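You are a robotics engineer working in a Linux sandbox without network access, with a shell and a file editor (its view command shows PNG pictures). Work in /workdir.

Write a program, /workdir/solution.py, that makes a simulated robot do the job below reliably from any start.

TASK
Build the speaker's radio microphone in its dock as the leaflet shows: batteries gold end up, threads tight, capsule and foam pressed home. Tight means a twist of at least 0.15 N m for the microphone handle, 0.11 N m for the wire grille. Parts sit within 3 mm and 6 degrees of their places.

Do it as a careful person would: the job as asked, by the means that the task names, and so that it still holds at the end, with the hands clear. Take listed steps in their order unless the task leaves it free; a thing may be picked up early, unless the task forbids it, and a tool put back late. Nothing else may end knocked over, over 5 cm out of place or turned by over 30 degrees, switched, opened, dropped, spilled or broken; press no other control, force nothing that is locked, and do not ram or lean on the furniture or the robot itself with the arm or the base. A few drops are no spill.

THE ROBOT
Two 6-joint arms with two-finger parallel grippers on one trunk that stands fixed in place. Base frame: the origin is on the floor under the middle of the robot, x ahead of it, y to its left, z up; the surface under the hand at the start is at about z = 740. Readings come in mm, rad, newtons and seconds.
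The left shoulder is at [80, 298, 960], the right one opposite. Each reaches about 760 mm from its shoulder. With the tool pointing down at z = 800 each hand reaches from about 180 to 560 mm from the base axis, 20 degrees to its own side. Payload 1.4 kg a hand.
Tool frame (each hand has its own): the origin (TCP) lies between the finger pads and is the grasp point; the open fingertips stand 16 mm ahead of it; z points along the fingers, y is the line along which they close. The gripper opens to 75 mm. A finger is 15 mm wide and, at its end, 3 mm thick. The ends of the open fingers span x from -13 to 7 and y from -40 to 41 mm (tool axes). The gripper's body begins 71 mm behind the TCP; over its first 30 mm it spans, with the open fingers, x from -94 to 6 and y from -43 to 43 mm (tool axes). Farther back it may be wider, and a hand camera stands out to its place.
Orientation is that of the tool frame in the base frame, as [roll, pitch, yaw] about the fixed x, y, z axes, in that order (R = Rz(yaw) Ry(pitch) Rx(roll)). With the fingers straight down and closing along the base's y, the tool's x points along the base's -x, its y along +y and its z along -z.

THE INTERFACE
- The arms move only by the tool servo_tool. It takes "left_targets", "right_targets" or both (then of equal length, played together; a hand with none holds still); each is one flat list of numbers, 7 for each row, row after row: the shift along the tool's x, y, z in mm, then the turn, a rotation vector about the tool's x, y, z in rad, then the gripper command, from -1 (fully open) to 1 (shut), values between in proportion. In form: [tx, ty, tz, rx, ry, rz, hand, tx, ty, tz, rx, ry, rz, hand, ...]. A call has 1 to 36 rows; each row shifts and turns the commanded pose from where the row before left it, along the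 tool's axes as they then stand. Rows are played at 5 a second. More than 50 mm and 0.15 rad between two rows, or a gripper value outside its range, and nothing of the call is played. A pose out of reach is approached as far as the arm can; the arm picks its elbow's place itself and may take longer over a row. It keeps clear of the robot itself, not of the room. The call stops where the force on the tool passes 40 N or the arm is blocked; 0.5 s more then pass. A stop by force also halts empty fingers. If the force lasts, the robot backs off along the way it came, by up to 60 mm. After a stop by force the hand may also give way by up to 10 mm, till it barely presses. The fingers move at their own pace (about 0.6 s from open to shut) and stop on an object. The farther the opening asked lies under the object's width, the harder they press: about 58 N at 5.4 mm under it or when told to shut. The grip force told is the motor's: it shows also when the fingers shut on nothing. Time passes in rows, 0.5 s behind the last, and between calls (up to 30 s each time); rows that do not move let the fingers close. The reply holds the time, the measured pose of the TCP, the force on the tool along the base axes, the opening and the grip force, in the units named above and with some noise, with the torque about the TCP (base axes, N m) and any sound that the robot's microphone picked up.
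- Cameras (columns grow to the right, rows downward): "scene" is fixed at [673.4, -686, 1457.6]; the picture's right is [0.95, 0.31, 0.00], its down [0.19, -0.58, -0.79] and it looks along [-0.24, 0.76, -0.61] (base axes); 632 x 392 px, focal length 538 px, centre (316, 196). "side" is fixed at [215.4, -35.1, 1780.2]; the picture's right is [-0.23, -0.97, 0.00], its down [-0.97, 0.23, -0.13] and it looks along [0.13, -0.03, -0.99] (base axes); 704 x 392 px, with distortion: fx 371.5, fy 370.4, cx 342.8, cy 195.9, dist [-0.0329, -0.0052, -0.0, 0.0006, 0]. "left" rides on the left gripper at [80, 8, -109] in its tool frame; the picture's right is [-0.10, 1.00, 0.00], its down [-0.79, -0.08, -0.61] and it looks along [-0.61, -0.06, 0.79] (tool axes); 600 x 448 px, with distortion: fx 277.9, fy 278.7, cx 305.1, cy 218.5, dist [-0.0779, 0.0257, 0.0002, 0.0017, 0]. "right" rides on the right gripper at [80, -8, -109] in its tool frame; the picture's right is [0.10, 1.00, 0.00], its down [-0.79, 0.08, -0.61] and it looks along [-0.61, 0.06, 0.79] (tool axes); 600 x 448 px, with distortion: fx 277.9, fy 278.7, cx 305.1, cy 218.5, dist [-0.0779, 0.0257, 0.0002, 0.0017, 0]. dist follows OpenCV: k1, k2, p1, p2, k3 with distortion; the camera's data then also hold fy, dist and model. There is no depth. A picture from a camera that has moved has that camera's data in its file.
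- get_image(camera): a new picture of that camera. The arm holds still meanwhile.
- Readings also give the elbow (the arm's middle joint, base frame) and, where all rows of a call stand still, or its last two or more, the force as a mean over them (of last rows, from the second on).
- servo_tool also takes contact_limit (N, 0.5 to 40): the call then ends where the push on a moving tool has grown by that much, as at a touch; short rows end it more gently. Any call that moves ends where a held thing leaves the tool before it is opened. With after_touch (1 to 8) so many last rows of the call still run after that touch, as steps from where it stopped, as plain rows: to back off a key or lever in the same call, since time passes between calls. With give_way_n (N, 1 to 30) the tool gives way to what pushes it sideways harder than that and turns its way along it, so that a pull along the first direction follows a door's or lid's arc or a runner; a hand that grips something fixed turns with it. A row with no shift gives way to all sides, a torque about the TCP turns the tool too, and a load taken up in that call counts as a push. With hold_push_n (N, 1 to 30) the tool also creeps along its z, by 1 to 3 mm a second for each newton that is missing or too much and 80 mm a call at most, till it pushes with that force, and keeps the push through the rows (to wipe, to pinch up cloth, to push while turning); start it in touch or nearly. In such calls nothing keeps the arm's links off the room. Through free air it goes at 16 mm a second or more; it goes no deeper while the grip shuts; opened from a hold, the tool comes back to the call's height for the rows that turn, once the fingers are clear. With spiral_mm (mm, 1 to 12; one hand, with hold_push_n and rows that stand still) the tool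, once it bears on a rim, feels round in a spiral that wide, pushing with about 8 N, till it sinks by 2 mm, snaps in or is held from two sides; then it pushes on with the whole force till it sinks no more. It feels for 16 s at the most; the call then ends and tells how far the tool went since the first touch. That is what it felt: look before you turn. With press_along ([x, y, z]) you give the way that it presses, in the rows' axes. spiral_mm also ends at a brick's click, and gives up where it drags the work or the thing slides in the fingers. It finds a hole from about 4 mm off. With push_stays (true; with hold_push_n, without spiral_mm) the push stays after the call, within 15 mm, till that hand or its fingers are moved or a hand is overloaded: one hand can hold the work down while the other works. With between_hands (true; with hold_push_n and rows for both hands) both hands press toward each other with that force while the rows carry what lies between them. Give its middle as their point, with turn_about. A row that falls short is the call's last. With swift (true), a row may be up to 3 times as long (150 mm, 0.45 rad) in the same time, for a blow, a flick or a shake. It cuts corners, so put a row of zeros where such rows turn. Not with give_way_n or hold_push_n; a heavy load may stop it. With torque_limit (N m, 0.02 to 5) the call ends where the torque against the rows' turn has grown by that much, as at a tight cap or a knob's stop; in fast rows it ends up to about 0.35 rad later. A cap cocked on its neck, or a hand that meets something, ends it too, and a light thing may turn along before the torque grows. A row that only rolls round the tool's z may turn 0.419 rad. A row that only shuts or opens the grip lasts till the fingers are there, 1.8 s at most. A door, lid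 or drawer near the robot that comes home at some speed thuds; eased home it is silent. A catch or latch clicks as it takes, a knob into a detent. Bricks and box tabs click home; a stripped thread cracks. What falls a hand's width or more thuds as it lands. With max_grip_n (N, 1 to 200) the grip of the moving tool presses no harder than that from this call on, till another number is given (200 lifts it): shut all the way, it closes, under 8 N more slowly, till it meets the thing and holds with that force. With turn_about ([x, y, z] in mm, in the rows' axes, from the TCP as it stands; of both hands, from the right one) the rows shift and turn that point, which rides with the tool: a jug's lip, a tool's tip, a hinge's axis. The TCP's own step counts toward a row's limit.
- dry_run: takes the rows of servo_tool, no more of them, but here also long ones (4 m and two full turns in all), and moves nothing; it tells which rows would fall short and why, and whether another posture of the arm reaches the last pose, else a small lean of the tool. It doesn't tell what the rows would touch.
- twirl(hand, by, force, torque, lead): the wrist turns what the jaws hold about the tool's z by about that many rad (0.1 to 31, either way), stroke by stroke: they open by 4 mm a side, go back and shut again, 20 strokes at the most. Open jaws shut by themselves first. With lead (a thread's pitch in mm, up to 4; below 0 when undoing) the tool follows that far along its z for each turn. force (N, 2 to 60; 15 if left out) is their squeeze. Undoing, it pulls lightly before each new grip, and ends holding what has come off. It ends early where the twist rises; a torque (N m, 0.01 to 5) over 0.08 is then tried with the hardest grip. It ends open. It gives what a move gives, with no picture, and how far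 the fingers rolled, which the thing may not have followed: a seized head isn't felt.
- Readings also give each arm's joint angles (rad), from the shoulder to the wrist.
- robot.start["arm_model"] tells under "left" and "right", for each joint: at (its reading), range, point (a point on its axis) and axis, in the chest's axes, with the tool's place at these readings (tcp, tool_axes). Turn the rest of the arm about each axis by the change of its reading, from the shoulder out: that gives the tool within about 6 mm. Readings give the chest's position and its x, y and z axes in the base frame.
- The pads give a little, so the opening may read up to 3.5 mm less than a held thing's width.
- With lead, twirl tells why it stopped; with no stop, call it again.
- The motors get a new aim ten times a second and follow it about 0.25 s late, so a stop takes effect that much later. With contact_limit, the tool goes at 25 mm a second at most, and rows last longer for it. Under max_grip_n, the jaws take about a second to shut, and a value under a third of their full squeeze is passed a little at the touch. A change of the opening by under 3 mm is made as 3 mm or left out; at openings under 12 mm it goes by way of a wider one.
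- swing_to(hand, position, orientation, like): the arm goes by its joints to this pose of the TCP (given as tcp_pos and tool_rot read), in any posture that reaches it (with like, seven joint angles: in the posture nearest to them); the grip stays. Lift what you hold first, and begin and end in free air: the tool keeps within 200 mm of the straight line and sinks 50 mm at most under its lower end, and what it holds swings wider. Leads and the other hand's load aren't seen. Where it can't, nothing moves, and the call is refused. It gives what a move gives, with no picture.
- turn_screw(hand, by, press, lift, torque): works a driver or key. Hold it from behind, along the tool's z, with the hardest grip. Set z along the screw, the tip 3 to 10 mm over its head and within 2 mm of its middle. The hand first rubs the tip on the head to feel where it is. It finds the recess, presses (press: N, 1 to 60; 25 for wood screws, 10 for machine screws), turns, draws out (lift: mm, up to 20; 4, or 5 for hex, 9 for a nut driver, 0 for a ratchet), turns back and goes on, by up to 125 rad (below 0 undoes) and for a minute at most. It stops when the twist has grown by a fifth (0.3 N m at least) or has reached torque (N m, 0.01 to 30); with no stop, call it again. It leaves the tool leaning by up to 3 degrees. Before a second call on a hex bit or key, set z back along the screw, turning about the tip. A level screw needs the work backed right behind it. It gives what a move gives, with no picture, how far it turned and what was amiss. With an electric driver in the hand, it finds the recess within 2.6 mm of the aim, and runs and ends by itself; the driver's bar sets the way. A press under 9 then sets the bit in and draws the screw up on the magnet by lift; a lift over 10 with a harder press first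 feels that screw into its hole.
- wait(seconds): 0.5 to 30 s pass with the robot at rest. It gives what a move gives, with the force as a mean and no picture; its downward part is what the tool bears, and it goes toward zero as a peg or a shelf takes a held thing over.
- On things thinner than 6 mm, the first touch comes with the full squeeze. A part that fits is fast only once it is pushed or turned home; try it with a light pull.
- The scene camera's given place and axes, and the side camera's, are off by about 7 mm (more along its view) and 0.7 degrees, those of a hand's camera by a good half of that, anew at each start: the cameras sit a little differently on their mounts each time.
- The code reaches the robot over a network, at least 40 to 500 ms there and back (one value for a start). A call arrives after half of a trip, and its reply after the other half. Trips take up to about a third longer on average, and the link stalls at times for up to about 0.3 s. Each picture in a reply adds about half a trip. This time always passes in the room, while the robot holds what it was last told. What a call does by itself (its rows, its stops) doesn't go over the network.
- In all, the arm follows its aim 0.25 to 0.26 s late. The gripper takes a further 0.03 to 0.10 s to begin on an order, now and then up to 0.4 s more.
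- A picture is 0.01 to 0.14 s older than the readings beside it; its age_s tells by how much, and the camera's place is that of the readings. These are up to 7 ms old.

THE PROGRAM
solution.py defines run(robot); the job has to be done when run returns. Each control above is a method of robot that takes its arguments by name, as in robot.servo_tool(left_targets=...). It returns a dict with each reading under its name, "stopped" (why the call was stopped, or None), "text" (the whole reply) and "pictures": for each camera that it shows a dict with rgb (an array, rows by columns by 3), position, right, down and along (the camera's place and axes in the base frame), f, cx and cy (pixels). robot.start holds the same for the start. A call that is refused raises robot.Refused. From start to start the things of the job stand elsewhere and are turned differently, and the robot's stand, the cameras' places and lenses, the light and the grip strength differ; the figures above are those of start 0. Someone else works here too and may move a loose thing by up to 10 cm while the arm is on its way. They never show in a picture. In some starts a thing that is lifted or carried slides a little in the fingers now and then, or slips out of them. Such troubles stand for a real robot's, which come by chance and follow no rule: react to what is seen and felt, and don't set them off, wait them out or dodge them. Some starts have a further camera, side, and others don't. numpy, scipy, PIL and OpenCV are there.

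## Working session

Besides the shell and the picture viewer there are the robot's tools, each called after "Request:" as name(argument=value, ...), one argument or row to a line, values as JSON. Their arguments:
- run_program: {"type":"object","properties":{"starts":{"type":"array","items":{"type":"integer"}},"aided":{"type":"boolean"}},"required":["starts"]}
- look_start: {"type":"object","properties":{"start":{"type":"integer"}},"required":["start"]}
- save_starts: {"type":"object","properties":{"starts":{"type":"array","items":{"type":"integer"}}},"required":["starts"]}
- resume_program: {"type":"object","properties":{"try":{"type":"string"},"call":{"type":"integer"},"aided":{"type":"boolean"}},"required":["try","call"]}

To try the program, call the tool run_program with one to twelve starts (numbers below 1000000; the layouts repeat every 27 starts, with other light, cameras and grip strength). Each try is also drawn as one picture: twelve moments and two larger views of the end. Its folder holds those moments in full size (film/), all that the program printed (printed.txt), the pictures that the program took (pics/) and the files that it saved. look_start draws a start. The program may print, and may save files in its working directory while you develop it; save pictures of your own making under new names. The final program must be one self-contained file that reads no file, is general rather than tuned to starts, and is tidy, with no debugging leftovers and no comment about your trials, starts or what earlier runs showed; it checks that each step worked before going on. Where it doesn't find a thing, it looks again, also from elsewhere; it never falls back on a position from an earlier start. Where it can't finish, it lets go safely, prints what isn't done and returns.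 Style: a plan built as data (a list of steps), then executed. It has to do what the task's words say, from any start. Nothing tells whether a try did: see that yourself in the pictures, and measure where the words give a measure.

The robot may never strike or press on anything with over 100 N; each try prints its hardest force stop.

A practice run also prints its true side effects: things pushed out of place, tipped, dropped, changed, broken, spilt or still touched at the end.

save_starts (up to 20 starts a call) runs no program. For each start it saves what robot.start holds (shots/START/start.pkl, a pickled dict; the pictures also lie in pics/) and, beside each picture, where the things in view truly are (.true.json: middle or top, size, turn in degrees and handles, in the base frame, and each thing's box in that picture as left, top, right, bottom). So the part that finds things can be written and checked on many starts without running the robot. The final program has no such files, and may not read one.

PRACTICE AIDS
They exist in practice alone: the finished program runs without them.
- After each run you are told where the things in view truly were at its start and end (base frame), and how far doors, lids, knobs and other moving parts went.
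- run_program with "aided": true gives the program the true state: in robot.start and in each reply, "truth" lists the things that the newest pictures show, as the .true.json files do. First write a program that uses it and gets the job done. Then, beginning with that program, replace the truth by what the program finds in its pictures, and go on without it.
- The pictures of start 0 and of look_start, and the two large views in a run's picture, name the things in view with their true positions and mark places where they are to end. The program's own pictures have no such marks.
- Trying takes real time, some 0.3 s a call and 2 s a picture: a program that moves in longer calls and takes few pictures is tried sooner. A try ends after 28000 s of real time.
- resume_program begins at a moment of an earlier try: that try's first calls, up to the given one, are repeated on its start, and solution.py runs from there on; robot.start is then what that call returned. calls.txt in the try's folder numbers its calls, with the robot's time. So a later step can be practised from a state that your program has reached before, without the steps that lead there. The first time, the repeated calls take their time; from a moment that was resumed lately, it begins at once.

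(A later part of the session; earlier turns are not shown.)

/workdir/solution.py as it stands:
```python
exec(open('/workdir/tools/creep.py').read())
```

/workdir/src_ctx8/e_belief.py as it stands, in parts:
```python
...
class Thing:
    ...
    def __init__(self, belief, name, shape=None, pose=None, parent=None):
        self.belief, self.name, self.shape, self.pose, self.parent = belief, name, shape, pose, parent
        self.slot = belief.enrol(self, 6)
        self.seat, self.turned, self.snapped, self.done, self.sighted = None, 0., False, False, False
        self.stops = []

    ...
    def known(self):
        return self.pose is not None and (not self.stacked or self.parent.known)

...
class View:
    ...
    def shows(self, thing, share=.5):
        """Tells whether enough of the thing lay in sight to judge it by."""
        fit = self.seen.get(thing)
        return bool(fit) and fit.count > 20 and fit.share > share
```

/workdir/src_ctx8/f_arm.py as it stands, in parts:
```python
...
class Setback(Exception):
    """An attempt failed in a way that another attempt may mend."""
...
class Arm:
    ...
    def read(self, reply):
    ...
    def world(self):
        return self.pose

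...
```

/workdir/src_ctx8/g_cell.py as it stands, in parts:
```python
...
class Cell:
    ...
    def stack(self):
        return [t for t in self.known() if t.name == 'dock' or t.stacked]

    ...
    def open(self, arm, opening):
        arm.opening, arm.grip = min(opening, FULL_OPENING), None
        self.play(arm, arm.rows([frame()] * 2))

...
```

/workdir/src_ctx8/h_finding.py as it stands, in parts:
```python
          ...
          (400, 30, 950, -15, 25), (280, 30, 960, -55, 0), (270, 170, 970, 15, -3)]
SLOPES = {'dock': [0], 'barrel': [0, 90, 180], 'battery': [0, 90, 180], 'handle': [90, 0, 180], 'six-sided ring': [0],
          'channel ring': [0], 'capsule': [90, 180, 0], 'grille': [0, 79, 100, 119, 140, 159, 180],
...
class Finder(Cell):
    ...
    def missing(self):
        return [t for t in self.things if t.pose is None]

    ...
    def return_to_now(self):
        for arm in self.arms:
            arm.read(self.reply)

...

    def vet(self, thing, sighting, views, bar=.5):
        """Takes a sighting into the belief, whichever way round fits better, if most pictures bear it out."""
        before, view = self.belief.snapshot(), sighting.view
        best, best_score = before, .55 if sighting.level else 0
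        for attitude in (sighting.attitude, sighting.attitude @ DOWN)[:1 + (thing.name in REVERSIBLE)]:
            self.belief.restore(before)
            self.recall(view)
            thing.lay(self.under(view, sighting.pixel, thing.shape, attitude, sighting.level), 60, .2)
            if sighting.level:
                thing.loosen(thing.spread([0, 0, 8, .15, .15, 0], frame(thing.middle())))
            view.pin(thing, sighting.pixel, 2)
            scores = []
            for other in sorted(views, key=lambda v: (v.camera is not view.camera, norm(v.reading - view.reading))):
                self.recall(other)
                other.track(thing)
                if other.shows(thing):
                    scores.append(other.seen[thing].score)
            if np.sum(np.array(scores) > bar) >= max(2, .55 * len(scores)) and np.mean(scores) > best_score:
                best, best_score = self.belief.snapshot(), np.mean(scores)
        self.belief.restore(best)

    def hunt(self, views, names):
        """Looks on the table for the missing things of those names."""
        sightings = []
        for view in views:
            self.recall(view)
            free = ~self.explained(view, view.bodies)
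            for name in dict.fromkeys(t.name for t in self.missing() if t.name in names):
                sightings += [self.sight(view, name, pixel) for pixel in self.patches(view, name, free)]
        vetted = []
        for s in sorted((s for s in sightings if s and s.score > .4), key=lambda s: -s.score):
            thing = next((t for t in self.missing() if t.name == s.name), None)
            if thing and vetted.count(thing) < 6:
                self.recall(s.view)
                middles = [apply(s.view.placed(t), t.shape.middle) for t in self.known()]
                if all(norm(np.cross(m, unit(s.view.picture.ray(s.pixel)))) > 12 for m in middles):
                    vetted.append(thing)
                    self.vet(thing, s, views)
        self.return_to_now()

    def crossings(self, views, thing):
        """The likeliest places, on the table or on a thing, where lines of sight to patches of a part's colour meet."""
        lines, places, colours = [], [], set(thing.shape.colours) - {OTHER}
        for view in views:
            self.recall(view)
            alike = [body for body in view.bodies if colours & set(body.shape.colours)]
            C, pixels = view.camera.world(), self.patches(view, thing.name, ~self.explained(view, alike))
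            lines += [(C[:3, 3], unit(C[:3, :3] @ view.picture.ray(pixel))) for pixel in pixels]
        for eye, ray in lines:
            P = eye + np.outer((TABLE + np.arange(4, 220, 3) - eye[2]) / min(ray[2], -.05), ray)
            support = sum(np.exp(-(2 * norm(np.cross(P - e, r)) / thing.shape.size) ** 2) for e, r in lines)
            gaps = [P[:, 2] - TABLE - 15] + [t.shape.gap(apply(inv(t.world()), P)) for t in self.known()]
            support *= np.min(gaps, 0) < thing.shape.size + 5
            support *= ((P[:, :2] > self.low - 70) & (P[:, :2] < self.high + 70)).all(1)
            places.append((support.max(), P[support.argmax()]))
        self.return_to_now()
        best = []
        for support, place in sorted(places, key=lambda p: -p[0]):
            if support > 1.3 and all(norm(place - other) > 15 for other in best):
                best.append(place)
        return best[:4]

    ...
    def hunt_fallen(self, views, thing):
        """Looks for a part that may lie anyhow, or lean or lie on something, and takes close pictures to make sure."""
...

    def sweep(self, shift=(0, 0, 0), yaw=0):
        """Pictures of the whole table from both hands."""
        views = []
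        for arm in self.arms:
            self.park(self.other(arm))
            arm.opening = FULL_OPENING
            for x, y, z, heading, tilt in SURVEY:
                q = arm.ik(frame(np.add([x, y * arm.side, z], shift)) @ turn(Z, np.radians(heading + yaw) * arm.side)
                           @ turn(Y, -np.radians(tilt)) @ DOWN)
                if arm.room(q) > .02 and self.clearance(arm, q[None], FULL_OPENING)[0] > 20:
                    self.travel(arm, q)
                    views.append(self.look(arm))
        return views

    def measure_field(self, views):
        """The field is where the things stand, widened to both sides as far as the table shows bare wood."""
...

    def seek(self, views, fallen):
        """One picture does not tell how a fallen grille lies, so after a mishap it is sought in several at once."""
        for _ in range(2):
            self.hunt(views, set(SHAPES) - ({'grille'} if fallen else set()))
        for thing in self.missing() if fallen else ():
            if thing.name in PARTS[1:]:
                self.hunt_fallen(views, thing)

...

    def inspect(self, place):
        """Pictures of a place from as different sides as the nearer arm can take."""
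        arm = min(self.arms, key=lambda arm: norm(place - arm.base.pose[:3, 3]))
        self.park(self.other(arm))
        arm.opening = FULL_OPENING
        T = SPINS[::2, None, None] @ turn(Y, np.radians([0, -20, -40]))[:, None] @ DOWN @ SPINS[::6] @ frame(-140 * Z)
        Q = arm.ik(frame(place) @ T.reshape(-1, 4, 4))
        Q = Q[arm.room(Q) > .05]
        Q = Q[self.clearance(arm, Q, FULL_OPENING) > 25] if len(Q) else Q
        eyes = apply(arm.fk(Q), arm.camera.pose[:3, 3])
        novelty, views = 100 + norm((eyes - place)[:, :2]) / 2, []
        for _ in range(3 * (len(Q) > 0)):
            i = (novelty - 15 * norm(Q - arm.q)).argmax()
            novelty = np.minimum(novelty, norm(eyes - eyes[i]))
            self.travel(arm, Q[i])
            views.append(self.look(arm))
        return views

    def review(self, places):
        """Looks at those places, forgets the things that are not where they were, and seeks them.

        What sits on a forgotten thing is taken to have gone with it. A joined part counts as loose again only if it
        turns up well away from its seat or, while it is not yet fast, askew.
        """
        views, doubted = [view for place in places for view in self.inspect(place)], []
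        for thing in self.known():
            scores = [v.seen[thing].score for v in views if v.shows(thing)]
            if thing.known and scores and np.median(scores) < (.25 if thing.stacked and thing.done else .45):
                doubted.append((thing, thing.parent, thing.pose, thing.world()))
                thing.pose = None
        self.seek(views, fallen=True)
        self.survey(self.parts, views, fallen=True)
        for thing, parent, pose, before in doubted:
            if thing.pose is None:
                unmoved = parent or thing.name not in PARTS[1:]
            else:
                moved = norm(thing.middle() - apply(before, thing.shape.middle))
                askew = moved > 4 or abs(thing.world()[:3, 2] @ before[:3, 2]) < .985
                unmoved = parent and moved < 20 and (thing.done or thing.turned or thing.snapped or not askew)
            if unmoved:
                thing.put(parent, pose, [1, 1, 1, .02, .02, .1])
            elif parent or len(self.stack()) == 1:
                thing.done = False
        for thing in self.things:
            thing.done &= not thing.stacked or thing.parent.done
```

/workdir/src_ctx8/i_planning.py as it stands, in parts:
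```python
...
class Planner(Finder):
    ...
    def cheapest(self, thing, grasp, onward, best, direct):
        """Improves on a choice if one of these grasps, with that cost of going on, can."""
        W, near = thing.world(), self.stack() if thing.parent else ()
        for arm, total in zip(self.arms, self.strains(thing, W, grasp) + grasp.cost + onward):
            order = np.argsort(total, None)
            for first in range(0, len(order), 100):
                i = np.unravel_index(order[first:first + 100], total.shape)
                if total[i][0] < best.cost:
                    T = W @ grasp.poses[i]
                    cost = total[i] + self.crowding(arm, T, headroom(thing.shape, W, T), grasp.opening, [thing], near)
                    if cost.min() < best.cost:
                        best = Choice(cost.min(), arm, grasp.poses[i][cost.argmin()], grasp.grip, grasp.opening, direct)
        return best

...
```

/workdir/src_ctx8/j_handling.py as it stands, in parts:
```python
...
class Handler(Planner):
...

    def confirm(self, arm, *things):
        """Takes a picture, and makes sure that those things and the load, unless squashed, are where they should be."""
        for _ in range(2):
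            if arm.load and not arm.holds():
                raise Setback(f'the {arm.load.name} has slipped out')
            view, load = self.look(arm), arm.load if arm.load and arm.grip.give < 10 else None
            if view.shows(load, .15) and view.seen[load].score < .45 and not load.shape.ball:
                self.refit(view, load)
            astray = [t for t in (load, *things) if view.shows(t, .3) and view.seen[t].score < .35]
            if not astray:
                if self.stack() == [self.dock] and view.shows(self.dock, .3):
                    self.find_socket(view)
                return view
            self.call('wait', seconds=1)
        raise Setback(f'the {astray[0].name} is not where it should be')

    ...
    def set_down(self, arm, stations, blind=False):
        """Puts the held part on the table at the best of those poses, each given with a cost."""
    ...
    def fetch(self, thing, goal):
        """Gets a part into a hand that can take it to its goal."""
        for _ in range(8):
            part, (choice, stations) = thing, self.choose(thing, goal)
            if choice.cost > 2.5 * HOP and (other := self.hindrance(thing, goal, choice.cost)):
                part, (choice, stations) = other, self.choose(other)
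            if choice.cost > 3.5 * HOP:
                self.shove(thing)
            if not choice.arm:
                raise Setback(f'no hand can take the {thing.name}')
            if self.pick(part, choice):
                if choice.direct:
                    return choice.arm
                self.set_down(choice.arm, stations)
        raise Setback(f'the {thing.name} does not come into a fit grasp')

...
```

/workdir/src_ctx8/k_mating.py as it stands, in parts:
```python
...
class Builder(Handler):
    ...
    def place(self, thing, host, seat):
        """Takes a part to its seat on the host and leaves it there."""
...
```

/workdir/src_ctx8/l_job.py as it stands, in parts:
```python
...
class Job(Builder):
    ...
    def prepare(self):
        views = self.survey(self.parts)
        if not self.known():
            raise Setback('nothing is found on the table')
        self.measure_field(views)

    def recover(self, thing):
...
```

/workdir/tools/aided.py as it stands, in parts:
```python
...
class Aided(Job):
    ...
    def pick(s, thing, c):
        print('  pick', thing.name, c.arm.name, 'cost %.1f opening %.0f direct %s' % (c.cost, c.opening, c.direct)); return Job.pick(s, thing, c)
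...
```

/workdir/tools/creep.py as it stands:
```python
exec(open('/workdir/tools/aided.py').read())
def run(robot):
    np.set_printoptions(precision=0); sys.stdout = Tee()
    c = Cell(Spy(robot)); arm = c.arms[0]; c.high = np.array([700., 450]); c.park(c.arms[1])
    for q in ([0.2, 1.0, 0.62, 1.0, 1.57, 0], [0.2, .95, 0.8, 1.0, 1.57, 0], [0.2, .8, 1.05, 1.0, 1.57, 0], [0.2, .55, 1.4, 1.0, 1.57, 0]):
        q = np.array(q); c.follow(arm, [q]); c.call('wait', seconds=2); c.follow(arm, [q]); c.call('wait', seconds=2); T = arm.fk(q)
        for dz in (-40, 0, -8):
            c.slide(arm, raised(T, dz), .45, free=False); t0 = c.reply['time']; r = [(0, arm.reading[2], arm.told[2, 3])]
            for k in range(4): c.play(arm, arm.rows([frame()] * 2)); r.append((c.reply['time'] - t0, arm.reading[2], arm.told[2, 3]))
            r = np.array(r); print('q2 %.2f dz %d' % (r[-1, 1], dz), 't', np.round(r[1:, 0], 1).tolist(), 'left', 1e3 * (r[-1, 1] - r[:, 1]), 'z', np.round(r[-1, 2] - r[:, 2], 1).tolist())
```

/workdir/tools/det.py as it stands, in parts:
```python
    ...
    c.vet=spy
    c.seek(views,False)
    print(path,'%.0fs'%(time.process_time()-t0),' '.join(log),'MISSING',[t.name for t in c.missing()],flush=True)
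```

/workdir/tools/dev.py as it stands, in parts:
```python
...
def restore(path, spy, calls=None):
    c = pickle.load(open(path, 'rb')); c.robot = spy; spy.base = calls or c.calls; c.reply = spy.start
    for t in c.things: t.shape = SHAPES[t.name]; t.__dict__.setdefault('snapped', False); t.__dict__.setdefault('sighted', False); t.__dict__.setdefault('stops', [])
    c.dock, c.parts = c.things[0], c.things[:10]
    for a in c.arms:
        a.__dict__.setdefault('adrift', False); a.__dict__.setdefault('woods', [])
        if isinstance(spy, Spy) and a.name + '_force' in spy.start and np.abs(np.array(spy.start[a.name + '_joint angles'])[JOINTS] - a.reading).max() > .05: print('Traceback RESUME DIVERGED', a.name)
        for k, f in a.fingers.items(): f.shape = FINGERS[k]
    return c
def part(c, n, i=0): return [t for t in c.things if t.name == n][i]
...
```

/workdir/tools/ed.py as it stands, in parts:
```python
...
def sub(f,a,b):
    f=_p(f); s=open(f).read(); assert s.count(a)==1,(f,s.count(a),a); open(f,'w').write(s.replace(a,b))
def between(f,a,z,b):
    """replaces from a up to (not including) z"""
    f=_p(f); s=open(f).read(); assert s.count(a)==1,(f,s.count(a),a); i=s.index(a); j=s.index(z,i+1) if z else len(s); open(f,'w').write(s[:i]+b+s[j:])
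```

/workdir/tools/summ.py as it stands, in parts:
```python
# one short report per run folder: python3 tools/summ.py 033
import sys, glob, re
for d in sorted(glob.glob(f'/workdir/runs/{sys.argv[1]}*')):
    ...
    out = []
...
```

```bash
cd /workdir && cat tools/ed.py && cat > /tmp/e1.py <<'E'
exec(open('tools/ed.py').read())
sub('h_finding', """SLOPES = {""", """SWEEPS = [((0, 0, 0), 0), ((25, 40, -15), 30), ((25, -40, -15), -25)]
SLOPES = {""")
sub('h_finding', "best, best_score = before, .55 if sighting.level else 0", "best, best_score = before, .55 if sighting.level else bar")
sub('h_finding', "self.vet(thing, s, views)\n        self.return_to_now()", "self.vet(thing, s, views, .42 if s.name in FIXTURES else .52)\n        self.return_to_now()")
sub('h_finding', "def vet(self, thing, sighting, views, bar=.5):", "def vet(self, thing, sighting, views, bar):")
sub('h_finding', "(P[:, :2] > self.low - 70) & (P[:, :2] < self.high + 70)", "(P[:, :2] > self.low - 100) & (P[:, :2] < self.high + 100)")
sub('h_finding', "def sweep(self, shift=(0, 0, 0), yaw=0):", "def sweep(self, shift, yaw):")
between('h_finding', "    def seek(self, views, fallen):", "    def inspect(self, place):", '''    def seek(self, views):
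        """One picture does not tell how a fallen grille lies, so it is sought in several at once."""
        for _ in range(2):
            self.hunt(views, set(SHAPES) - {'grille'})
        for thing in self.missing():
            if thing.name in PARTS[1:]:
                self.hunt_fallen(views, thing)

    def survey(self, views, sweeps):
        """Seeks what is missing in those pictures, and then in new ones as long as a part is still missing."""
        views = list(views)
        self.seek(views)
        for shift, yaw in sweeps:
            if any(thing.pose is None for thing in self.parts):
                views += self.sweep(shift, yaw)
                self.seek(views[-24:])
        return views

''')
sub('h_finding', """        self.seek(views, fallen=True)
        self.survey(self.parts, views, fallen=True)
""", """        self.survey(views, SWEEPS)
""")
sub('l_job', """        views = self.survey(self.parts)
        if not self.known():
            raise Setback('nothing is found on the table')
        self.measure_field(views)
""", """        views = self.sweep(*SWEEPS[0])
        for _ in range(2):
            self.hunt(views, set(SHAPES))
        if not self.known():
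            raise Setback('nothing is found on the table')
        self.measure_field(views)
        self.measure_field(self.survey(views, SWEEPS[1:]))
""")
sub('j_handling', """    def confirm(self, arm, *things):""", '''    def belies(self, view, thing):
        """Tells whether a picture speaks against a thing's place. The dock is also borne out by what stands on it."""
        witnesses = self.stack() if thing is self.dock else [thing]
        return view.shows(thing, .3) and all(view.seen[t].score < .35 for t in witnesses if view.shows(t, .3))

    def confirm(self, arm, *things):''')
sub('j_handling', "if view.shows(t, .3) and view.seen[t].score < .35]", "if self.belies(view, t)]")
sub('j_handling', """            if self.pick(part, choice):
                if choice.direct:
                    return choice.arm
                self.set_down(choice.arm, stations)
""", """            part.failed_grasps.append(part.world() @ choice.grasp)
            taken = self.pick(part, choice)
            part.failed_grasps.pop()
            if taken and choice.direct:
                return choice.arm
            if taken:
                self.set_down(choice.arm, stations)
""")
sub('e_belief', "self.stops = []", "self.stops, self.failed_grasps = [], []")
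sub('i_planning', """                    if cost.min() < best.cost:
                        best = Choice(""", """                    for failed in thing.failed_grasps:
                        cost += 5 * ((np.abs(T - failed) * [40, 40, 40, 1]).max((1, 2)) < 25)
                    if cost.min() < best.cost:
                        best = Choice(""")
E
python3 /tmp/e1.py && sed -i "s/t.__dict__.setdefault('stops', \[\])/t.__dict__.setdefault('stops', []); t.__dict__.setdefault('failed_grasps', [])/" tools/dev.py && sed -i 's/c.seek(views,False)/c.hunt(views,set(SHAPES)); c.hunt(views,set(SHAPES))/' tools/det.py && python3 -c "exec(open('tools/dev.py').read())" && echo "exec(open('/workdir/tools/aided.py').read())" > solution.py && cp -r src src_run045
```

```text
def _p(f): return '/workdir/'+f if '/' in f else f'/workdir/src/{f}.py'
def sub(f,a,b):
    f=_p(f); s=open(f).read(); assert s.count(a)==1,(f,s.count(a),a); open(f,'w').write(s.replace(a,b))
def between(f,a,z,b):
    """replaces from a up to (not including) z"""
    f=_p(f); s=open(f).read(); assert s.count(a)==1,(f,s.count(a),a); i=s.index(a); j=s.index(z,i+1) if z else len(s); open(f,'w').write(s[:i]+b+s[j:])
```

Request:
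run_program(
  starts=[31,11,14,19,28,29],
  aided=true,
)

```text
start 31: the program ran to its end; ended at 898 s after 498 calls; force stops 0; side effects: none; picture: runs/045_start31/film.png
truly, at the start (base frame, mm): microphone dock middle [445.0, 105.0, 755.0], turned 48.0 degrees; battery barrel middle [373.0, 247.0, 778.0], turned 11.0 degrees; slim battery middle [241.0, 347.0, 765.0], turned 112.0 degrees; slim battery middle [311.0, 23.0, 765.0], turned 101.0 degrees; six-sided ring middle [283.0, 88.0, 744.0], turned -131.0 degrees; channel ring middle [214.0, 172.0, 744.0], turned 46.0 degrees; microphone handle middle [485.0, 281.0, 760.0], turned -6.0 degrees; microphone capsule middle [388.0, -64.0, 751.0], turned 21.0 degrees; wire grille middle [551.0, -174.0, 766.0], turned -55.0 degrees; foam windscreen middle [215.0, -20.0, 763.0], turned 146.0 degrees; capsule holder middle [298.0, -72.0, 748.0], turned -90.0 degrees; cell holder middle [298.0, 213.0, 753.0], turned -90.0 degrees; pizza box inner wall middle [326.0, 468.0, 741.0], turned to 0.0 degrees (shut 90.0, open 0.0); pizza box wall top middle [326.0, 496.0, 741.0], turned to -0.0 degrees (shut 90.0, open 0.0); pizza box front wall middle [326.0, 524.0, 741.0], turned to -0.0 degrees (shut 90.0, open 0.0); pizza box left front ear middle [215.0, 524.0, 741.0], turned to -0.0 degrees (shut 90.0, open 0.0)
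truly, at the end (base frame, mm): microphone dock middle [372.0, 377.0, 755.0], turned 86.0 degrees; battery barrel middle [372.0, 377.0, 788.0], turned 85.0 degrees; slim battery middle [373.0, 385.0, 813.0], turned -180.0 degrees; slim battery middle [371.0, 369.0, 813.0], turned -175.0 degrees; six-sided ring middle [372.0, 378.0, 897.0], turned -16.0 degrees; channel ring middle [372.0, 377.0, 906.0], turned -14.0 degrees; microphone handle middle [372.0, 377.0, 867.0], turned 141.0 degrees; microphone capsule middle [372.0, 377.0, 927.0], turned -85.0 degrees; wire grille middle [372.0, 377.0, 937.0], turned 34.0 degrees; foam windscreen middle [372.0, 377.0, 948.0], turned 41.0 degrees; folded blue t-shirt middle [289.0, -437.0, 769.0], turned -89.0 degrees; pizza box left front ear middle [215.0, 524.0, 741.0], turned to -0.0 degrees (shut 90.0, open 0.0); folded blue t-shirt middle [285.0, -435.0, 749.0], turned -91.0 degrees; pizza box wall top middle [326.0, 496.0, 741.0], turned to -0.0 degrees (shut 90.0, open 0.0); pizza box inner wall middle [326.0, 468.0, 741.0], turned to 0.0 degrees (shut 90.0, open 0.0); pizza box front wall middle [326.0, 524.0, 741.0], turned to -0.0 degrees (shut 90.0, open 0.0)
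truly, parts that move: pizza box inner wall turns from 90 (shut) to 0 (open) degrees: 0 at the start, 0 to 0 on the way, 0 at the end; pizza box wall top turns from 90 (shut) to 0 (open) degrees: -0 at the start, -0 to -0 on the way, -0 at the end; pizza box front wall turns from 90 (shut) to 0 (open) degrees: -0 at the start, -0 to -0 on the way, -0 at the end; pizza box left front ear turns from 90 (shut) to 0 (open) degrees: -0 at the start, -0 to -0 on the way, -0 at the end; pizza box right front ear turns from 90 (shut) to 0 (open) degrees: -0 at the start, -0 to -0 on the way, -0 at the end; pizza box left side turns from 90 (shut) to 0 (open) degrees: 0 at the start, 0 to 0 on the way, 0 at the end; pizza box right side turns from 90 (shut) to 0 (open) degrees: 0 at the start, 0 to 0 on the way, 0 at the end
Setback: the handle is not where it should be.
The microphone is built.

start 11: the program ran to its end; ended at 859 s after 467 calls; force stops 0; side effects: none; picture: runs/045_start11/film.png
truly, at the start (base frame, mm): microphone dock middle [527.0, 61.0, 755.0], turned 102.0 degrees; battery barrel middle [471.0, 237.0, 778.0], turned 107.0 degrees; slim battery middle [313.0, 234.0, 765.0], turned 42.0 degrees; slim battery middle [312.0, 175.0, 765.0], turned -11.0 degrees; six-sided ring middle [492.0, 329.0, 744.0], turned -27.0 degrees; channel ring middle [575.0, -56.0, 744.0], turned -11.0 degrees; microphone handle middle [354.0, 59.0, 760.0], turned -26.0 degrees; microphone capsule middle [638.0, -224.0, 751.0], turned -116.0 degrees; wire grille middle [480.0, -125.0, 766.0], turned 127.0 degrees; foam windscreen middle [615.0, -132.0, 763.0], turned -90.0 degrees; folded blue t-shirt middle [389.0, -437.0, 769.0],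 turned -89.0 degrees; folded blue t-shirt middle [385.0, -435.0, 749.0], turned -91.0 degrees; cell holder middle [398.0, 213.0, 753.0], turned -90.0 degrees; pizza box inner wall middle [426.0, 468.0, 741.0], turned to 0.0 degrees (shut 90.0, open 0.0); pizza box wall top middle [426.0, 496.0, 741.0], turned to -0.0 degrees (shut 90.0, open 0.0); pizza box left front ear middle [315.0, 524.0, 741.0], turned to -0.0 degrees (shut 90.0, open 0.0)
truly, at the end (base frame, mm): microphone dock middle [382.0, 396.0, 757.0], turned 25.0 degrees; battery barrel middle [382.0, 395.0, 789.0], turned 24.0 degrees; slim battery middle [390.0, 397.0, 815.0], turned 128.0 degrees; slim battery middle [375.0, 392.0, 815.0], turned 74.0 degrees; six-sided ring middle [382.0, 393.0, 899.0], turned -87.0 degrees; channel ring middle [382.0, 392.0, 908.0], turned 23.0 degrees; microphone handle middle [382.0, 393.0, 869.0], turned 96.0 degrees; microphone capsule middle [382.0, 391.0, 929.0], turned 143.0 degrees; wire grille middle [382.0, 391.0, 939.0], turned 172.0 degrees; foam windscreen middle [382.0, 391.0, 950.0], turned -86.0 degrees; pizza box left front ear middle [317.0, 524.0, 742.0], turned to -0.0 degrees (shut 90.0, open 0.0); folded blue t-shirt middle [389.0, -437.0, 769.0], turned -89.0 degrees; folded blue t-shirt middle [385.0, -435.0, 749.0], turned -91.0 degrees; pizza box left side middle [317.0, 642.0, 742.0], turned to 0.0 degrees (shut 90.0, open 0.0); pizza box wall top middle [428.0, 496.0, 742.0], turned to -0.0 degrees (shut 90.0, open 0.0); pizza box inner wall middle [428.0, 468.0, 742.0], turned to -0.1 degrees (shut 90.0, open 0.0)
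truly, parts that move: pizza box inner wall turns from 90 (shut) to 0 (open) degrees: 0 at the start, -0.1 to 0 on the way, -0.1 at the end; pizza box wall top turns from 90 (shut) to 0 (open) degrees: -0 at the start, -0 to -0 on the way, -0 at the end; pizza box left front ear turns from 90 (shut) to 0 (open) degrees: -0 at the start, -0 to -0 on the way, -0 at the end; pizza box front wall turns from 90 (shut) to 0 (open) degrees: -0 at the start, -0 to -0 on the way, 0 at the end; pizza box left side turns from 90 (shut) to 0 (open) degrees: 0 at the start, 0 to 0 on the way, 0 at the end; pizza box right front ear turns from 90 (shut) to 0 (open) degrees: -0 at the start, -0 to -0 on the way, -0 at the end
Setback: the left arm was stopped: stopped in row 36 (left hand): the arm was blocked; the commanded pose is now the measured one.
Setback: the left arm was stopped: stopped in row 12 (left hand): the arm was blocked; the commanded pose is now the measured one.
Setback: the left arm was stopped: stopped in row 11 (left hand): the arm was blocked; the commanded pose is now the measured one.
Setback: the left arm was stopped: stopped in row 12 (left hand): the arm was blocked; the commanded pose is now the measured one.
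Setback: the handle is not where it should be.
The microphone is built.

start 14: the program ran to its end; ended at 823 s after 488 calls; force stops 1, the hardest at 40 N; side effects: none; picture: runs/045_start14/film.png
truly, at the start (base frame, mm): microphone dock middle [428.0, 79.0, 755.0], turned -97.0 degrees; battery barrel middle [264.0, 299.0, 778.0], turned -68.0 degrees; slim battery middle [328.0, 88.0, 765.0], turned 150.0 degrees; slim battery middle [520.0, 209.0, 765.0], turned 127.0 degrees; six-sided ring middle [568.0, 48.0, 744.0], turned 33.0 degrees; channel ring middle [444.0, 208.0, 744.0], turned 21.0 degrees; microphone handle middle [253.0, 205.0, 760.0], turned -56.0 degrees; microphone capsule middle [253.0, 78.0, 751.0], turned 48.0 degrees; wire grille middle [538.0, -42.0, 766.0], turned 152.0 degrees; foam windscreen middle [364.0, -127.0, 763.0], turned 67.0 degrees; pizza box left front ear middle [265.0, 574.0, 741.0], turned to -0.0 degrees (shut 90.0, open 0.0); capsule holder middle [348.0, -22.0, 748.0], turned -90.0 degrees; pizza box inner wall middle [376.0, 518.0, 741.0], turned to 0.0 degrees (shut 90.0, open 0.0); pizza box wall top middle [376.0, 546.0, 741.0], turned to -0.0 degrees (shut 90.0, open 0.0); pizza box front wall middle [376.0, 574.0, 741.0], turned to -0.0 degrees (shut 90.0, open 0.0); pizza box left side middle [265.0, 691.0, 741.0], turned to 0.0 degrees (shut 90.0, open 0.0)
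truly, at the end (base frame, mm): microphone dock middle [359.0, 404.0, 755.0], turned -137.0 degrees; battery barrel middle [359.0, 404.0, 788.0], turned -137.0 degrees; slim battery middle [365.0, 409.0, 813.0], turned -108.0 degrees; slim battery middle [353.0, 399.0, 813.0], turned -144.0 degrees; six-sided ring middle [360.0, 404.0, 897.0], turned 57.0 degrees; channel ring middle [360.0, 404.0, 906.0], turned 2.0 degrees; microphone handle middle [359.0, 404.0, 867.0], turned -123.0 degrees; microphone capsule middle [360.0, 404.0, 927.0], turned -90.0 degrees; wire grille middle [360.0, 404.0, 937.0], turned -166.0 degrees; foam windscreen middle [360.0, 404.0, 948.0], turned 5.0 degrees; folded blue t-shirt middle [339.0, -387.0, 769.0], turned -89.0 degrees; pizza box left front ear middle [265.0, 574.0, 741.0], turned to -0.0 degrees (shut 90.0, open 0.0); folded blue t-shirt middle [335.0, -385.0, 749.0], turned -91.0 degrees; pizza box inner wall middle [376.0, 518.0, 741.0], turned to 0.0 degrees (shut 90.0, open 0.0); pizza box wall top middle [376.0, 546.0, 741.0], turned to -0.0 degrees (shut 90.0, open 0.0); pizza box front wall middle [376.0, 574.0, 741.0], turned to -0.0 degrees (shut 90.0, open 0.0)
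truly, parts that move: pizza box left front ear turns from 90 (shut) to 0 (open) degrees: -0 at the start, -0 to -0 on the way, -0 at the end; pizza box inner wall turns from 90 (shut) to 0 (open) degrees: 0 at the start, 0 to 0 on the way, 0 at the end; pizza box wall top turns from 90 (shut) to 0 (open) degrees: -0 at the start, -0 to -0 on the way, -0 at the end; pizza box front wall turns from 90 (shut) to 0 (open) degrees: -0 at the start, -0 to -0 on the way, -0 at the end; pizza box left side turns from 90 (shut) to 0 (open) degrees: 0 at the start, 0 to 0 on the way, 0 at the end; pizza box right front ear turns from 90 (shut) to 0 (open) degrees: -0 at the start, -0 to -0 on the way, -0 at the end; pizza box right side turns from 90 (shut) to 0 (open) degrees: 0 at the start, 0 to 0 on the way, 0 at the end
Setback: the dock is not where it should be.
Setback: the left arm was stopped: stopped in row 5 (left hand): the force on the tool passed its limit at 40 N (the readings are from after the stop); the commanded pose is now the measured one.
The microphone is built.

start 19: the program ran to its end; ended at 2255 s after 1225 calls; force stops 0; side effects: none; picture: runs/045_start19/film.png
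truly, at the start (base frame, mm): microphone dock middle [529.0, -2.0, 755.0], turned -2.0 degrees; battery barrel middle [380.0, -10.0, 778.0], turned 95.0 degrees; slim battery middle [505.0, 248.0, 765.0], turned -31.0 degrees; slim battery middle [628.0, 52.0, 765.0], turned 107.0 degrees; six-sided ring middle [319.0, 235.0, 744.0], turned 111.0 degrees; channel ring middle [562.0, -253.0, 744.0], turned 9.0 degrees; microphone handle middle [529.0, 120.0, 760.0], turned -114.0 degrees; microphone capsule middle [436.0, -14.0, 751.0], turned -121.0 degrees; wire grille middle [645.0, -41.0, 766.0], turned 80.0 degrees; foam windscreen middle [320.0, -134.0, 763.0], turned 68.0 degrees; folded blue t-shirt middle [389.0, -487.0, 769.0], turned -89.0 degrees; folded blue t-shirt middle [385.0, -485.0, 749.0], turned -91.0 degrees; cell holder middle [398.0, 163.0, 753.0], turned -90.0 degrees; pizza box inner wall middle [426.0, 418.0, 741.0], turned to 0.0 degrees (shut 90.0, open 0.0); pizza box wall top middle [426.0, 446.0, 741.0], turned to -0.0 degrees (shut 90.0, open 0.0); pizza box left front ear middle [315.0, 474.0, 741.0], turned to -0.0 degrees (shut 90.0, open 0.0)
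truly, at the end (base frame, mm): microphone dock middle [384.0, 326.0, 755.0], turned -92.0 degrees; battery barrel middle [384.0, 326.0, 788.0], turned 87.0 degrees; slim battery middle [383.0, 318.0, 813.0], turned 40.0 degrees; slim battery middle [384.0, 334.0, 813.0], turned 115.0 degrees; six-sided ring middle [384.0, 325.0, 897.0], turned 77.0 degrees; channel ring middle [384.0, 326.0, 906.0], turned 124.0 degrees; microphone handle middle [384.0, 326.0, 867.0], turned -116.0 degrees; microphone capsule middle [384.0, 326.0, 927.0], turned 104.0 degrees; wire grille middle [645.0, -41.0, 766.0], turned 80.0 degrees; foam windscreen middle [320.0, -134.0, 763.0], turned 68.0 degrees; pizza box left front ear middle [315.0, 474.0, 741.0], turned to -0.0 degrees (shut 90.0, open 0.0); folded blue t-shirt middle [389.0, -487.0, 769.0], turned -89.0 degrees; folded blue t-shirt middle [385.0, -485.0, 749.0], turned -91.0 degrees; pizza box left side middle [315.0, 591.0, 741.0], turned to 0.0 degrees (shut 90.0, open 0.0); pizza box front wall middle [426.0, 474.0, 741.0], turned to -0.0 degrees (shut 90.0, open 0.0); pizza box wall top middle [426.0, 446.0, 741.0], turned to -0.0 degrees (shut 90.0, open 0.0)
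truly, parts that move: pizza box inner wall turns from 90 (shut) to 0 (open) degrees: 0 at the start, 0 to 0 on the way, 0 at the end; pizza box wall top turns from 90 (shut) to 0 (open) degrees: -0 at the start, -0 to -0 on the way, -0 at the end; pizza box left front ear turns from 90 (shut) to 0 (open) degrees: -0 at the start, -0 to -0 on the way, -0 at the end; pizza box front wall turns from 90 (shut) to 0 (open) degrees: -0 at the start, -0 to -0 on the way, -0 at the end; pizza box left side turns from 90 (shut) to 0 (open) degrees: 0 at the start, 0 to 0 on the way, 0 at the end; pizza box right front ear turns from 90 (shut) to 0 (open) degrees: -0 at the start, -0 to -0 on the way, -0 at the end; pizza box right side turns from 90 (shut) to 0 (open) degrees: 0 at the start, 0 to 0 on the way, 0 at the end
Setback: the grille is not found.
Setback: the grille is not found.
Setback: the grille is not found.
Setback: the grille is not found.
Setback: the grille is not found.
Setback: the grille is not found.
Setback: the grille is not found.
Not done: grille, foam.

start 28: the program ran to its end; ended at 742 s after 410 calls; force stops 0; side effects: none; picture: runs/045_start28/film.png
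truly, at the start (base frame, mm): microphone dock middle [669.0, -142.0, 755.0], turned -149.0 degrees; battery barrel middle [555.0, 180.0, 778.0], turned -165.0 degrees; slim battery middle [394.0, -258.0, 765.0], turned 100.0 degrees; slim battery middle [550.0, -275.0, 765.0], turned 34.0 degrees; six-sided ring middle [649.0, 67.0, 744.0], turned -90.0 degrees; channel ring middle [514.0, -145.0, 744.0], turned 77.0 degrees; microphone handle middle [438.0, -104.0, 760.0], turned 70.0 degrees; microphone capsule middle [419.0, 59.0, 751.0], turned 176.0 degrees; wire grille middle [496.0, -307.0, 766.0], turned 2.0 degrees; foam windscreen middle [681.0, -325.0, 763.0], turned -81.0 degrees; pizza box left front ear middle [415.0, 374.0, 741.0], turned to -0.0 degrees (shut 90.0, open 0.0); capsule holder middle [498.0, -222.0, 748.0], turned -90.0 degrees; pizza box left side middle [415.0, 491.0, 741.0], turned to 0.0 degrees (shut 90.0, open 0.0); pizza box front wall middle [526.0, 374.0, 741.0], turned to -0.0 degrees (shut 90.0, open 0.0); pizza box left back ear middle [415.0, 607.0, 741.0], turned to 0.0 degrees (shut 90.0, open 0.0); pizza box wall top middle [526.0, 346.0, 741.0], turned to -0.0 degrees (shut 90.0, open 0.0)
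truly, at the end (base frame, mm): microphone dock middle [404.0, -331.0, 755.0], turned -137.0 degrees; battery barrel middle [404.0, -331.0, 788.0], turned -138.0 degrees; slim battery middle [398.0, -336.0, 813.0], turned 5.0 degrees; slim battery middle [410.0, -326.0, 813.0], turned -27.0 degrees; six-sided ring middle [405.0, -331.0, 897.0], turned -78.0 degrees; channel ring middle [405.0, -331.0, 906.0], turned 44.0 degrees; microphone handle middle [404.0, -331.0, 867.0], turned 68.0 degrees; microphone capsule middle [404.0, -331.0, 927.0], turned 99.0 degrees; wire grille middle [404.0, -331.0, 937.0], turned 174.0 degrees; foam windscreen middle [404.0, -331.0, 948.0], turned -55.0 degrees; pizza box left front ear middle [415.0, 374.0, 741.0], turned to -0.0 degrees (shut 90.0, open 0.0); folded blue t-shirt middle [489.0, -587.0, 769.0], turned -89.0 degrees; folded blue t-shirt middle [485.0, -585.0, 749.0], turned -91.0 degrees; pizza box left lid wing middle [425.0, 723.0, 741.0], turned to 0.0 degrees (shut 90.0, open 0.0); pizza box front wall middle [526.0, 374.0, 741.0], turned to -0.0 degrees (shut 90.0, open 0.0); pizza box wall top middle [526.0, 346.0, 741.0], turned to -0.0 degrees (shut 90.0, open 0.0)
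truly, parts that move: pizza box left front ear turns from 90 (shut) to 0 (open) degrees: -0 at the start, -0 to -0 on the way, -0 at the end; pizza box left side turns from 90 (shut) to 0 (open) degrees: 0 at the start, 0 to 0 on the way, 0 at the end; pizza box front wall turns from 90 (shut) to 0 (open) degrees: -0 at the start, -0 to -0 on the way, -0 at the end; pizza box left back ear turns from 90 (shut) to 0 (open) degrees: 0 at the start, 0 to 0 on the way, 0 at the end; pizza box wall top turns from 90 (shut) to 0 (open) degrees: -0 at the start, -0 to -0 on the way, -0 at the end; pizza box inner wall turns from 90 (shut) to 0 (open) degrees: 0 at the start, 0 to 0 on the way, 0 at the end; pizza box right front ear turns from 90 (shut) to 0 (open) degrees: -0 at the start, -0 to -0 on the way, -0 at the end; pizza box left lid wing turns from 90 (shut) to 0 (open) degrees: 0 at the start, 0 to 0 on the way, 0 at the end
Setback: a fingertip reaches too far into the ring.
The microphone is built.

start 29: the program ran to its end; ended at 1370 s after 705 calls; force stops 0; side effects: none; picture: runs/045_start29/film.png
truly, at the start (base frame, mm): microphone dock middle [537.0, 32.0, 755.0], turned -91.0 degrees; battery barrel middle [578.0, 260.0, 778.0], turned -24.0 degrees; slim battery middle [567.0, 140.0, 765.0], turned 146.0 degrees; slim battery middle [375.0, 132.0, 765.0], turned 78.0 degrees; six-sided ring middle [522.0, -103.0, 744.0], turned -81.0 degrees; channel ring middle [397.0, -170.0, 744.0], turned 46.0 degrees; microphone handle middle [403.0, 45.0, 760.0], turned 26.0 degrees; microphone capsule middle [652.0, 73.0, 751.0], turned -160.0 degrees; wire grille middle [376.0, -88.0, 766.0], turned 79.0 degrees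; foam windscreen middle [625.0, -82.0, 763.0], turned 50.0 degrees; capsule holder middle [448.0, -72.0, 748.0], turned -90.0 degrees; cell holder middle [448.0, 213.0, 753.0], turned -90.0 degrees; folded blue t-shirt middle [439.0, -437.0, 769.0], turned -89.0 degrees; folded blue t-shirt middle [435.0, -435.0, 749.0], turned -91.0 degrees; pizza box inner wall middle [476.0, 468.0, 741.0], turned to 0.0 degrees (shut 90.0, open 0.0)
truly, at the end (base frame, mm): microphone dock middle [387.0, 369.0, 755.0], turned 76.0 degrees; battery barrel middle [387.0, 369.0, 788.0], turned 74.0 degrees; slim battery middle [389.0, 377.0, 813.0], turned -63.0 degrees; slim battery middle [384.0, 362.0, 813.0], turned -168.0 degrees; six-sided ring middle [386.0, 369.0, 897.0], turned -10.0 degrees; channel ring middle [386.0, 369.0, 906.0], turned 150.0 degrees; microphone handle middle [387.0, 369.0, 867.0], turned 94.0 degrees; microphone capsule middle [387.0, 369.0, 927.0], turned 89.0 degrees; wire grille middle [387.0, 369.0, 937.0], turned -133.0 degrees; foam windscreen middle [387.0, 369.0, 948.0], turned 20.0 degrees; pizza box left front ear middle [365.0, 524.0, 741.0], turned to -0.0 degrees (shut 90.0, open 0.0); folded blue t-shirt middle [439.0, -437.0, 769.0], turned -89.0 degrees; folded blue t-shirt middle [435.0, -435.0, 749.0], turned -91.0 degrees; pizza box left side middle [365.0, 641.0, 741.0], turned to 0.0 degrees (shut 90.0, open 0.0); pizza box wall top middle [476.0, 496.0, 741.0], turned to -0.0 degrees (shut 90.0, open 0.0); pizza box inner wall middle [476.0, 468.0, 741.0], turned to 0.0 degrees (shut 90.0, open 0.0)
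truly, parts that move: pizza box inner wall turns from 90 (shut) to 0 (open) degrees: 0 at the start, 0 to 0 on the way, 0 at the end; pizza box left front ear turns from 90 (shut) to 0 (open) degrees: -0 at the start, -0 to -0 on the way, -0 at the end; pizza box wall top turns from 90 (shut) to 0 (open) degrees: -0 at the start, -0 to -0 on the way, -0 at the end; pizza box front wall turns from 90 (shut) to 0 (open) degrees: -0 at the start, -0 to -0 on the way, -0 at the end; pizza box left side turns from 90 (shut) to 0 (open) degrees: 0 at the start, 0 to 0 on the way, 0 at the end; pizza box right front ear turns from 90 (shut) to 0 (open) degrees: -0 at the start, -0 to -0 on the way, -0 at the end; pizza box right side turns from 90 (shut) to 0 (open) degrees: 0 at the start, 0 to 0 on the way, 0 at the end
Setback: the barrel is not where it should be.
Setback: the barrel is not where it should be.
Setback: the barrel is not where it should be.
Setback: the barrel is not where it should be.
Setback: the left arm was stopped: stopped in row 30 (left hand): the held thing left the tool; the commanded pose is now the measured one.
Setback: the barrel had to be pushed clear.
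Setback: the left arm was stopped: stopped in row 4 (left hand): the held thing left the tool; the commanded pose is now the measured one.
Setback: the capsule had to be pushed clear.
The microphone is built.
```

```bash
cd /workdir && python3 tools/summ.py 045 | cut -c1-400; grep -v checkpoint runs/045_start11/out.txt | cut -c1-170 | head -70
```

```text
045_start11 v12 |dock pl <<the left arm was stopped: stopped in row 36 (left hand): the arm was b>> <<the left arm was stopped: stopped in row 12 (left hand): the arm was b>> <<the left arm was stopped: stopped in row 11 (left hand): the arm was b>> <<the left arm was stopped: stopped in row 12 (left hand): the arm was b>> v6 |dock |barr pl i14 |batt pl i5 |batt pl i10 |hand pl <<the handle is not
045_start14 v24 |dock pl <<the dock is not where it should be.>> v3 |dock pl |barr pl i11 |batt pl i8 |batt pl i7 |hand pl i5 s12.7 |six- pl* pl i7 |chan pl i8 iT12 <<the left arm was stopped: stopped in row 5 (left hand): the force on t>> v3 |chan |caps pl* pr i4 P25snap |gril pl i9 s12.7 |foam pl i19 P17- <<The microphone is built.>> <<calls 489 cpu 116>>
045_start19 v36['grille'] |dock pl |barr pl i9 |batt pl i5 |batt pl* pl i44 |hand pl i7 s12.8 |six- pl i3 |chan pr* pl i9 |caps pl i6 P23snap |gril <<the grille is not found.>> v39['grille'] |gril <<the grille is not found.>> v39['grille'] |gril <<the grille is not found.>> v39['grille'] |gril <<the grille is not found.>> v39['grille'] |gril <<the grille is not found.>> v39['grille'] |gril <<the g
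045_start28 v12 |dock pr |barr pr* pr i9 |batt pr i7 |batt pr i5 |hand pr i5 s12.9 |six- pl* pr <<a fingertip reaches too far into the ring.>> v3 |six- pr i4 |chan pr i9 |caps pl i6 P24snap |gril pr i6 s12.7 |foam pr i9 P15snap <<The microphone is built.>> <<calls 411 cpu 96>>
045_start29 v12 |dock pl |barr pl <<the barrel is not where it should be.>> <<the barrel is not where it should be.>> <<the barrel is not where it should be.>> v3 |barr pl* pr* pr* pr* pl* <<the barrel is not where it should be.>> v3 |barr pl* <<the left arm was stopped: stopped in row 30 (left hand): the held thin>> v3 |barr <<the barrel had to be pushed clear.>> v3 |barr pl* pl* pl* pl i7 |batt 
045_start31 v24 |dock pl |barr pl i7 |batt pl i6 |batt pl i32 |hand pl <<the handle is not where it should be.>> v15 |hand pl i8 s13.0 |six- pl i6 |chan pl i5 |caps pl i6 P22snap |gril pr* pl i10 s12.6 |foam pl i9 P18snap <<The microphone is built.>> <<calls 499 cpu 145>>
  [26] survey: 12 views, missing []
STEP dock
  pick dock left cost 1.8 opening 75 direct True
  [29] l w75.0 dock:0.71/532/1.0 est [516.3  65.9 754.8] t0.0 y103 | [527.0, 61.0, 755.0] t0 y102.0 z[740.0, 770.0]
  [32] l w75.0 dock:0.64/611/0.9 est [516.   65.8 754.8] t0.1 y103 | [527.0, 61.0, 755.0] t0 y102.0 z[740.0, 770.0]
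  [35] l w61.3 dock:0.65/572/0.9 est [515.9  66.2 789.4] t0.7 y102 | [526.0, 62.0, 787.0] t0 y102.0 z[771.0, 803.0]
   [37] stopped: stopped in row 36 (left hand): the arm was blocked; the commanded pose is now the measured one
Setback: the left arm was stopped: stopped in row 36 (left hand): the arm was blocked; the commanded pose is now the measured one.
   [38] stopped: stopped in row 12 (left hand): the arm was blocked; the commanded pose is now the measured one
Setback: the left arm was stopped: stopped in row 12 (left hand): the arm was blocked; the commanded pose is now the measured one.
   [39] stopped: stopped in row 11 (left hand): the arm was blocked; the commanded pose is now the measured one
Setback: the left arm was stopped: stopped in row 11 (left hand): the arm was blocked; the commanded pose is now the measured one.
   [40] stopped: stopped in row 12 (left hand): the arm was blocked; the commanded pose is now the measured one
Setback: the left arm was stopped: stopped in row 12 (left hand): the arm was blocked; the commanded pose is now the measured one.
  [50] l w75.0 dock:0.67/529/1.0 est [367.5 402.7 754.9] t0.6 y27 | [381.0, 397.0, 757.0] t2 y28.0 z[739.0, 774.0]
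  [50] review at [array([367.5, 402.7, 754.9]), array([ 341.8, -174.9,  760. ])]
  [63] survey: 6 views, missing []
STEP dock
  [64] r w75.0 dock:None est [366.5 403.8 755.3] t1.1 y27 | [381.0, 397.0, 757.0] t2 y28.0 z[739.0, 774.0]
STEP barrel
  pick barrel left cost 1.0 opening 56 direct True
  [67] l w56.0 barrel:0.83/219/1.0 est [457.8 244.4 778.1] t0.2 y107 | [471.0, 237.0, 778.0] t0 y107.0 z[740.0, 817.0]
  [71] l w56.0 barrel:0.78/288/1.0 est [458.  244.3 778.1] t0.2 y108 | [471.0, 237.0, 778.0] t0 y107.0 z[740.0, 817.0]
  [74] l w35.1 barrel:0.78/253/0.9 est [457.6 244.7 827.5] t0.4 y108 | [470.0, 238.0, 828.0] t0 y107.0 z[789.0, 866.0]
  [76] l w34.9 barrel:0.69/257/0.9 dock:0.65/379/0.7 est [365.8 404.7 821.2] t1.4 y26 | [379.0, 398.0, 823.0] t1 y25.0 z[783.0, 862.0]
  insert barrel tip [ 0.1  0.1 41.4] slant 1
  [81] l w34.9 barrel:0.67/256/0.9 dock:0.60/376/0.7 est [364.6 402.9 812.4] t1.2 y28 | [378.0, 396.0, 814.0] t1 y27.0 z[775.0, 853.0]
  [86] l w34.9 barrel:0.70/257/0.9 dock:0.63/383/0.7 est [365.2 402.7 813.2] t1.2 y28 | [379.0, 396.0, 814.0] t1 y27.0 z[775.0, 853.0]
  inserted after 14 calls at [-0.1  1.2 -0.6]
  [94] l w49.9 barrel:0.67/221/1.0 est [367.2 403.3 788.2] t1.4 y27 | [381.0, 396.0, 789.0] t2 y27.0 z[750.0, 828.0]
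STEP battery
  pick battery left cost 1.0 opening 33 direct True
  [96] l w33.9 battery:0.62/85/1.0 est [300.2 181.4 765. ] t0.0 y0 | [312.0, 175.0, 765.0] t0 y-11.0 z[740.0, 790.0]
  [99] l w33.9 battery:0.77/107/1.0 est [300.2 181.4 765. ] t0.0 y0 | [312.0, 175.0, 765.0] t0 y-11.0 z[740.0, 790.0]
  [102] l w13.1 battery:0.72/70/0.7 est [300.9 180.6 806.7] t0.5 y-0 | [313.0, 174.0, 807.0] t1 y-11.0 z[781.0, 832.0]
  [104] l w13.1 battery:0.74/72/0.7 dock:0.59/345/0.8 est [360.4 398.7 868.9] t1.3 y87 | [373.0, 391.0, 870.0] t2 y76.0 z[845.0, 896.0]
  insert battery tip [-0.3  0.9 25.6] slant 0
  [106] l w13.1 battery:0.70/72/0.7 dock:0.61/353/0.8 est [359.6 399.  856.7] t1.3 y87 | [373.0, 391.0, 858.0] t2 y76.0 z[833.0, 884.0]
  inserted after 5 calls at [-0.8  0.1 15.4]
  [113] l w21.1 battery:0.53/41/0.5 est [360.6 399.3 813.9] t1.3 y87 | [373.0, 391.0, 815.0] t2 y78.0 z[789.0, 840.0]
STEP battery
  pick battery left cost 1.0 opening 33 direct True
  [115] l w33.1 battery:0.71/86/1.0 est [300.5 241.1 765. ] t0.0 y-0 | [313.0, 234.0, 765.0] t0 y42.0 z[740.0, 790.0]
  [118] l w33.1 battery:0.76/107/1.0 est [300.5 241.1 765. ] t0.0 y-0 | [313.0, 234.0, 765.0] t0 y42.0 z[740.0, 790.0]
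  [121] l w13.0 battery:0.76/73/0.7 est [300.2 242.9 806.6] t0.2 y0 | [312.0, 236.0, 807.0] t0 y43.0 z[781.0, 832.0]
  [123] l w13.1 battery:0.73/71/0.7 dock:0.62/368/0.8 est [374.1 405.5 868.2] t1.1 y87 | [387.0, 398.0, 869.0] t1 y130.0 z[844.0, 895.0]
  insert battery tip [ 0.  -0.  26.7] slant 0
  [127] l w13.1 battery:0.65/65/0.6 dock:0.65/379/0.8 est [374.7 405.8 856. ] t1.2 y87 | [388.0, 398.0, 857.0] t1 y130.0 z[831.0, 882.0]
  inserted after 10 calls at [ 0.1 -0.6 17.2]
  [137] l w21.1 battery:0.52/41/0.5 est [374.9 406.4 813.7] t1.4 y87 | [388.0, 399.0, 815.0] t2 y130.0 z[789.0, 840.0]
STEP handle
  pick handle left cost 3.2 opening 58 direct True
  [139] l w58.1 handle:0.49/267/0.9 est [343.5  64.8 759.4] t89.7 y154 | [354.0, 59.0, 760.0] t89 y-26.0 z[739.0, 780.0]
  [145] l w58.1 handle:0.29/242/1.0 est [343.8  64.7 759.4] t89.7 y154 | [354.0, 59.0, 760.0] t89 y-26.0 z[739.0, 780.0]
Setback: the handle is not where it should be.
  [146] review at [array([343.8,  64.7, 759.4])]
  [152] survey: 3 views, missing []
STEP handle
  pick handle left cost 5.9 opening 58 direct True
  [154] l w59.0 handle:0.54/240/1.0 est [343.4  64.6 759.5] t89.6 y154 | [354.0, 59.0, 760.0] t89 y-26.0 z[739.0, 780.0]
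  [157] l w59.0 handle:0.48/251/1.0 est [343.3  64.7 759.5] t89.6 y154 | [354.0, 59.0, 760.0] t89 y-26.0 z[739.0, 780.0]
  [160] l w38.6 handle:0.59/243/1.0 est [343.4  62.9 802.1] t89.6 y-160 | [354.0, 57.0, 801.0] t90 y-90.0 z[782.0, 821.0]
  [163] l w38.6 handle:0.57/243/1.0 dock:0.34/159/0.4 est [367.1 402.9 908.8] t1.9 y-63 | [381.0, 395.0, 910.0] t2 y116.0 z[856.0, 963.0]
  insert handle tip [ 4.8  0.1 68. ] slant 60
  [166] l w38.6 handle:0.53/243/1.0 dock:0.36/161/0.4 est [367.8 402.6 895.9] t1.4 y-62 | [381.0, 395.0, 897.0] t2 y117.0 z[843.0, 950.0]
  [168] l w38.6 handle:0.51/244/1.0 dock:0.41/158/0.4 est [367.5 401.8 883.4] t1.2 y-63 | [381.0, 394.0, 885.0] t2 y116.0 z[831.0, 938.0]
  inserted after 6 calls at [-1.1 -0.1  3.8]
  [174] l w51.6 handle:0.65/204/1.0 est [368.1 400.  871.3] t1.9 y-63 | [380.0, 394.0, 873.0] t2 y116.0 z[819.0, 926.0]
   stroke 41 turned 4.2 False max twist 0.04
   stroke 41 turned 8.4 False max twist 0.06
```

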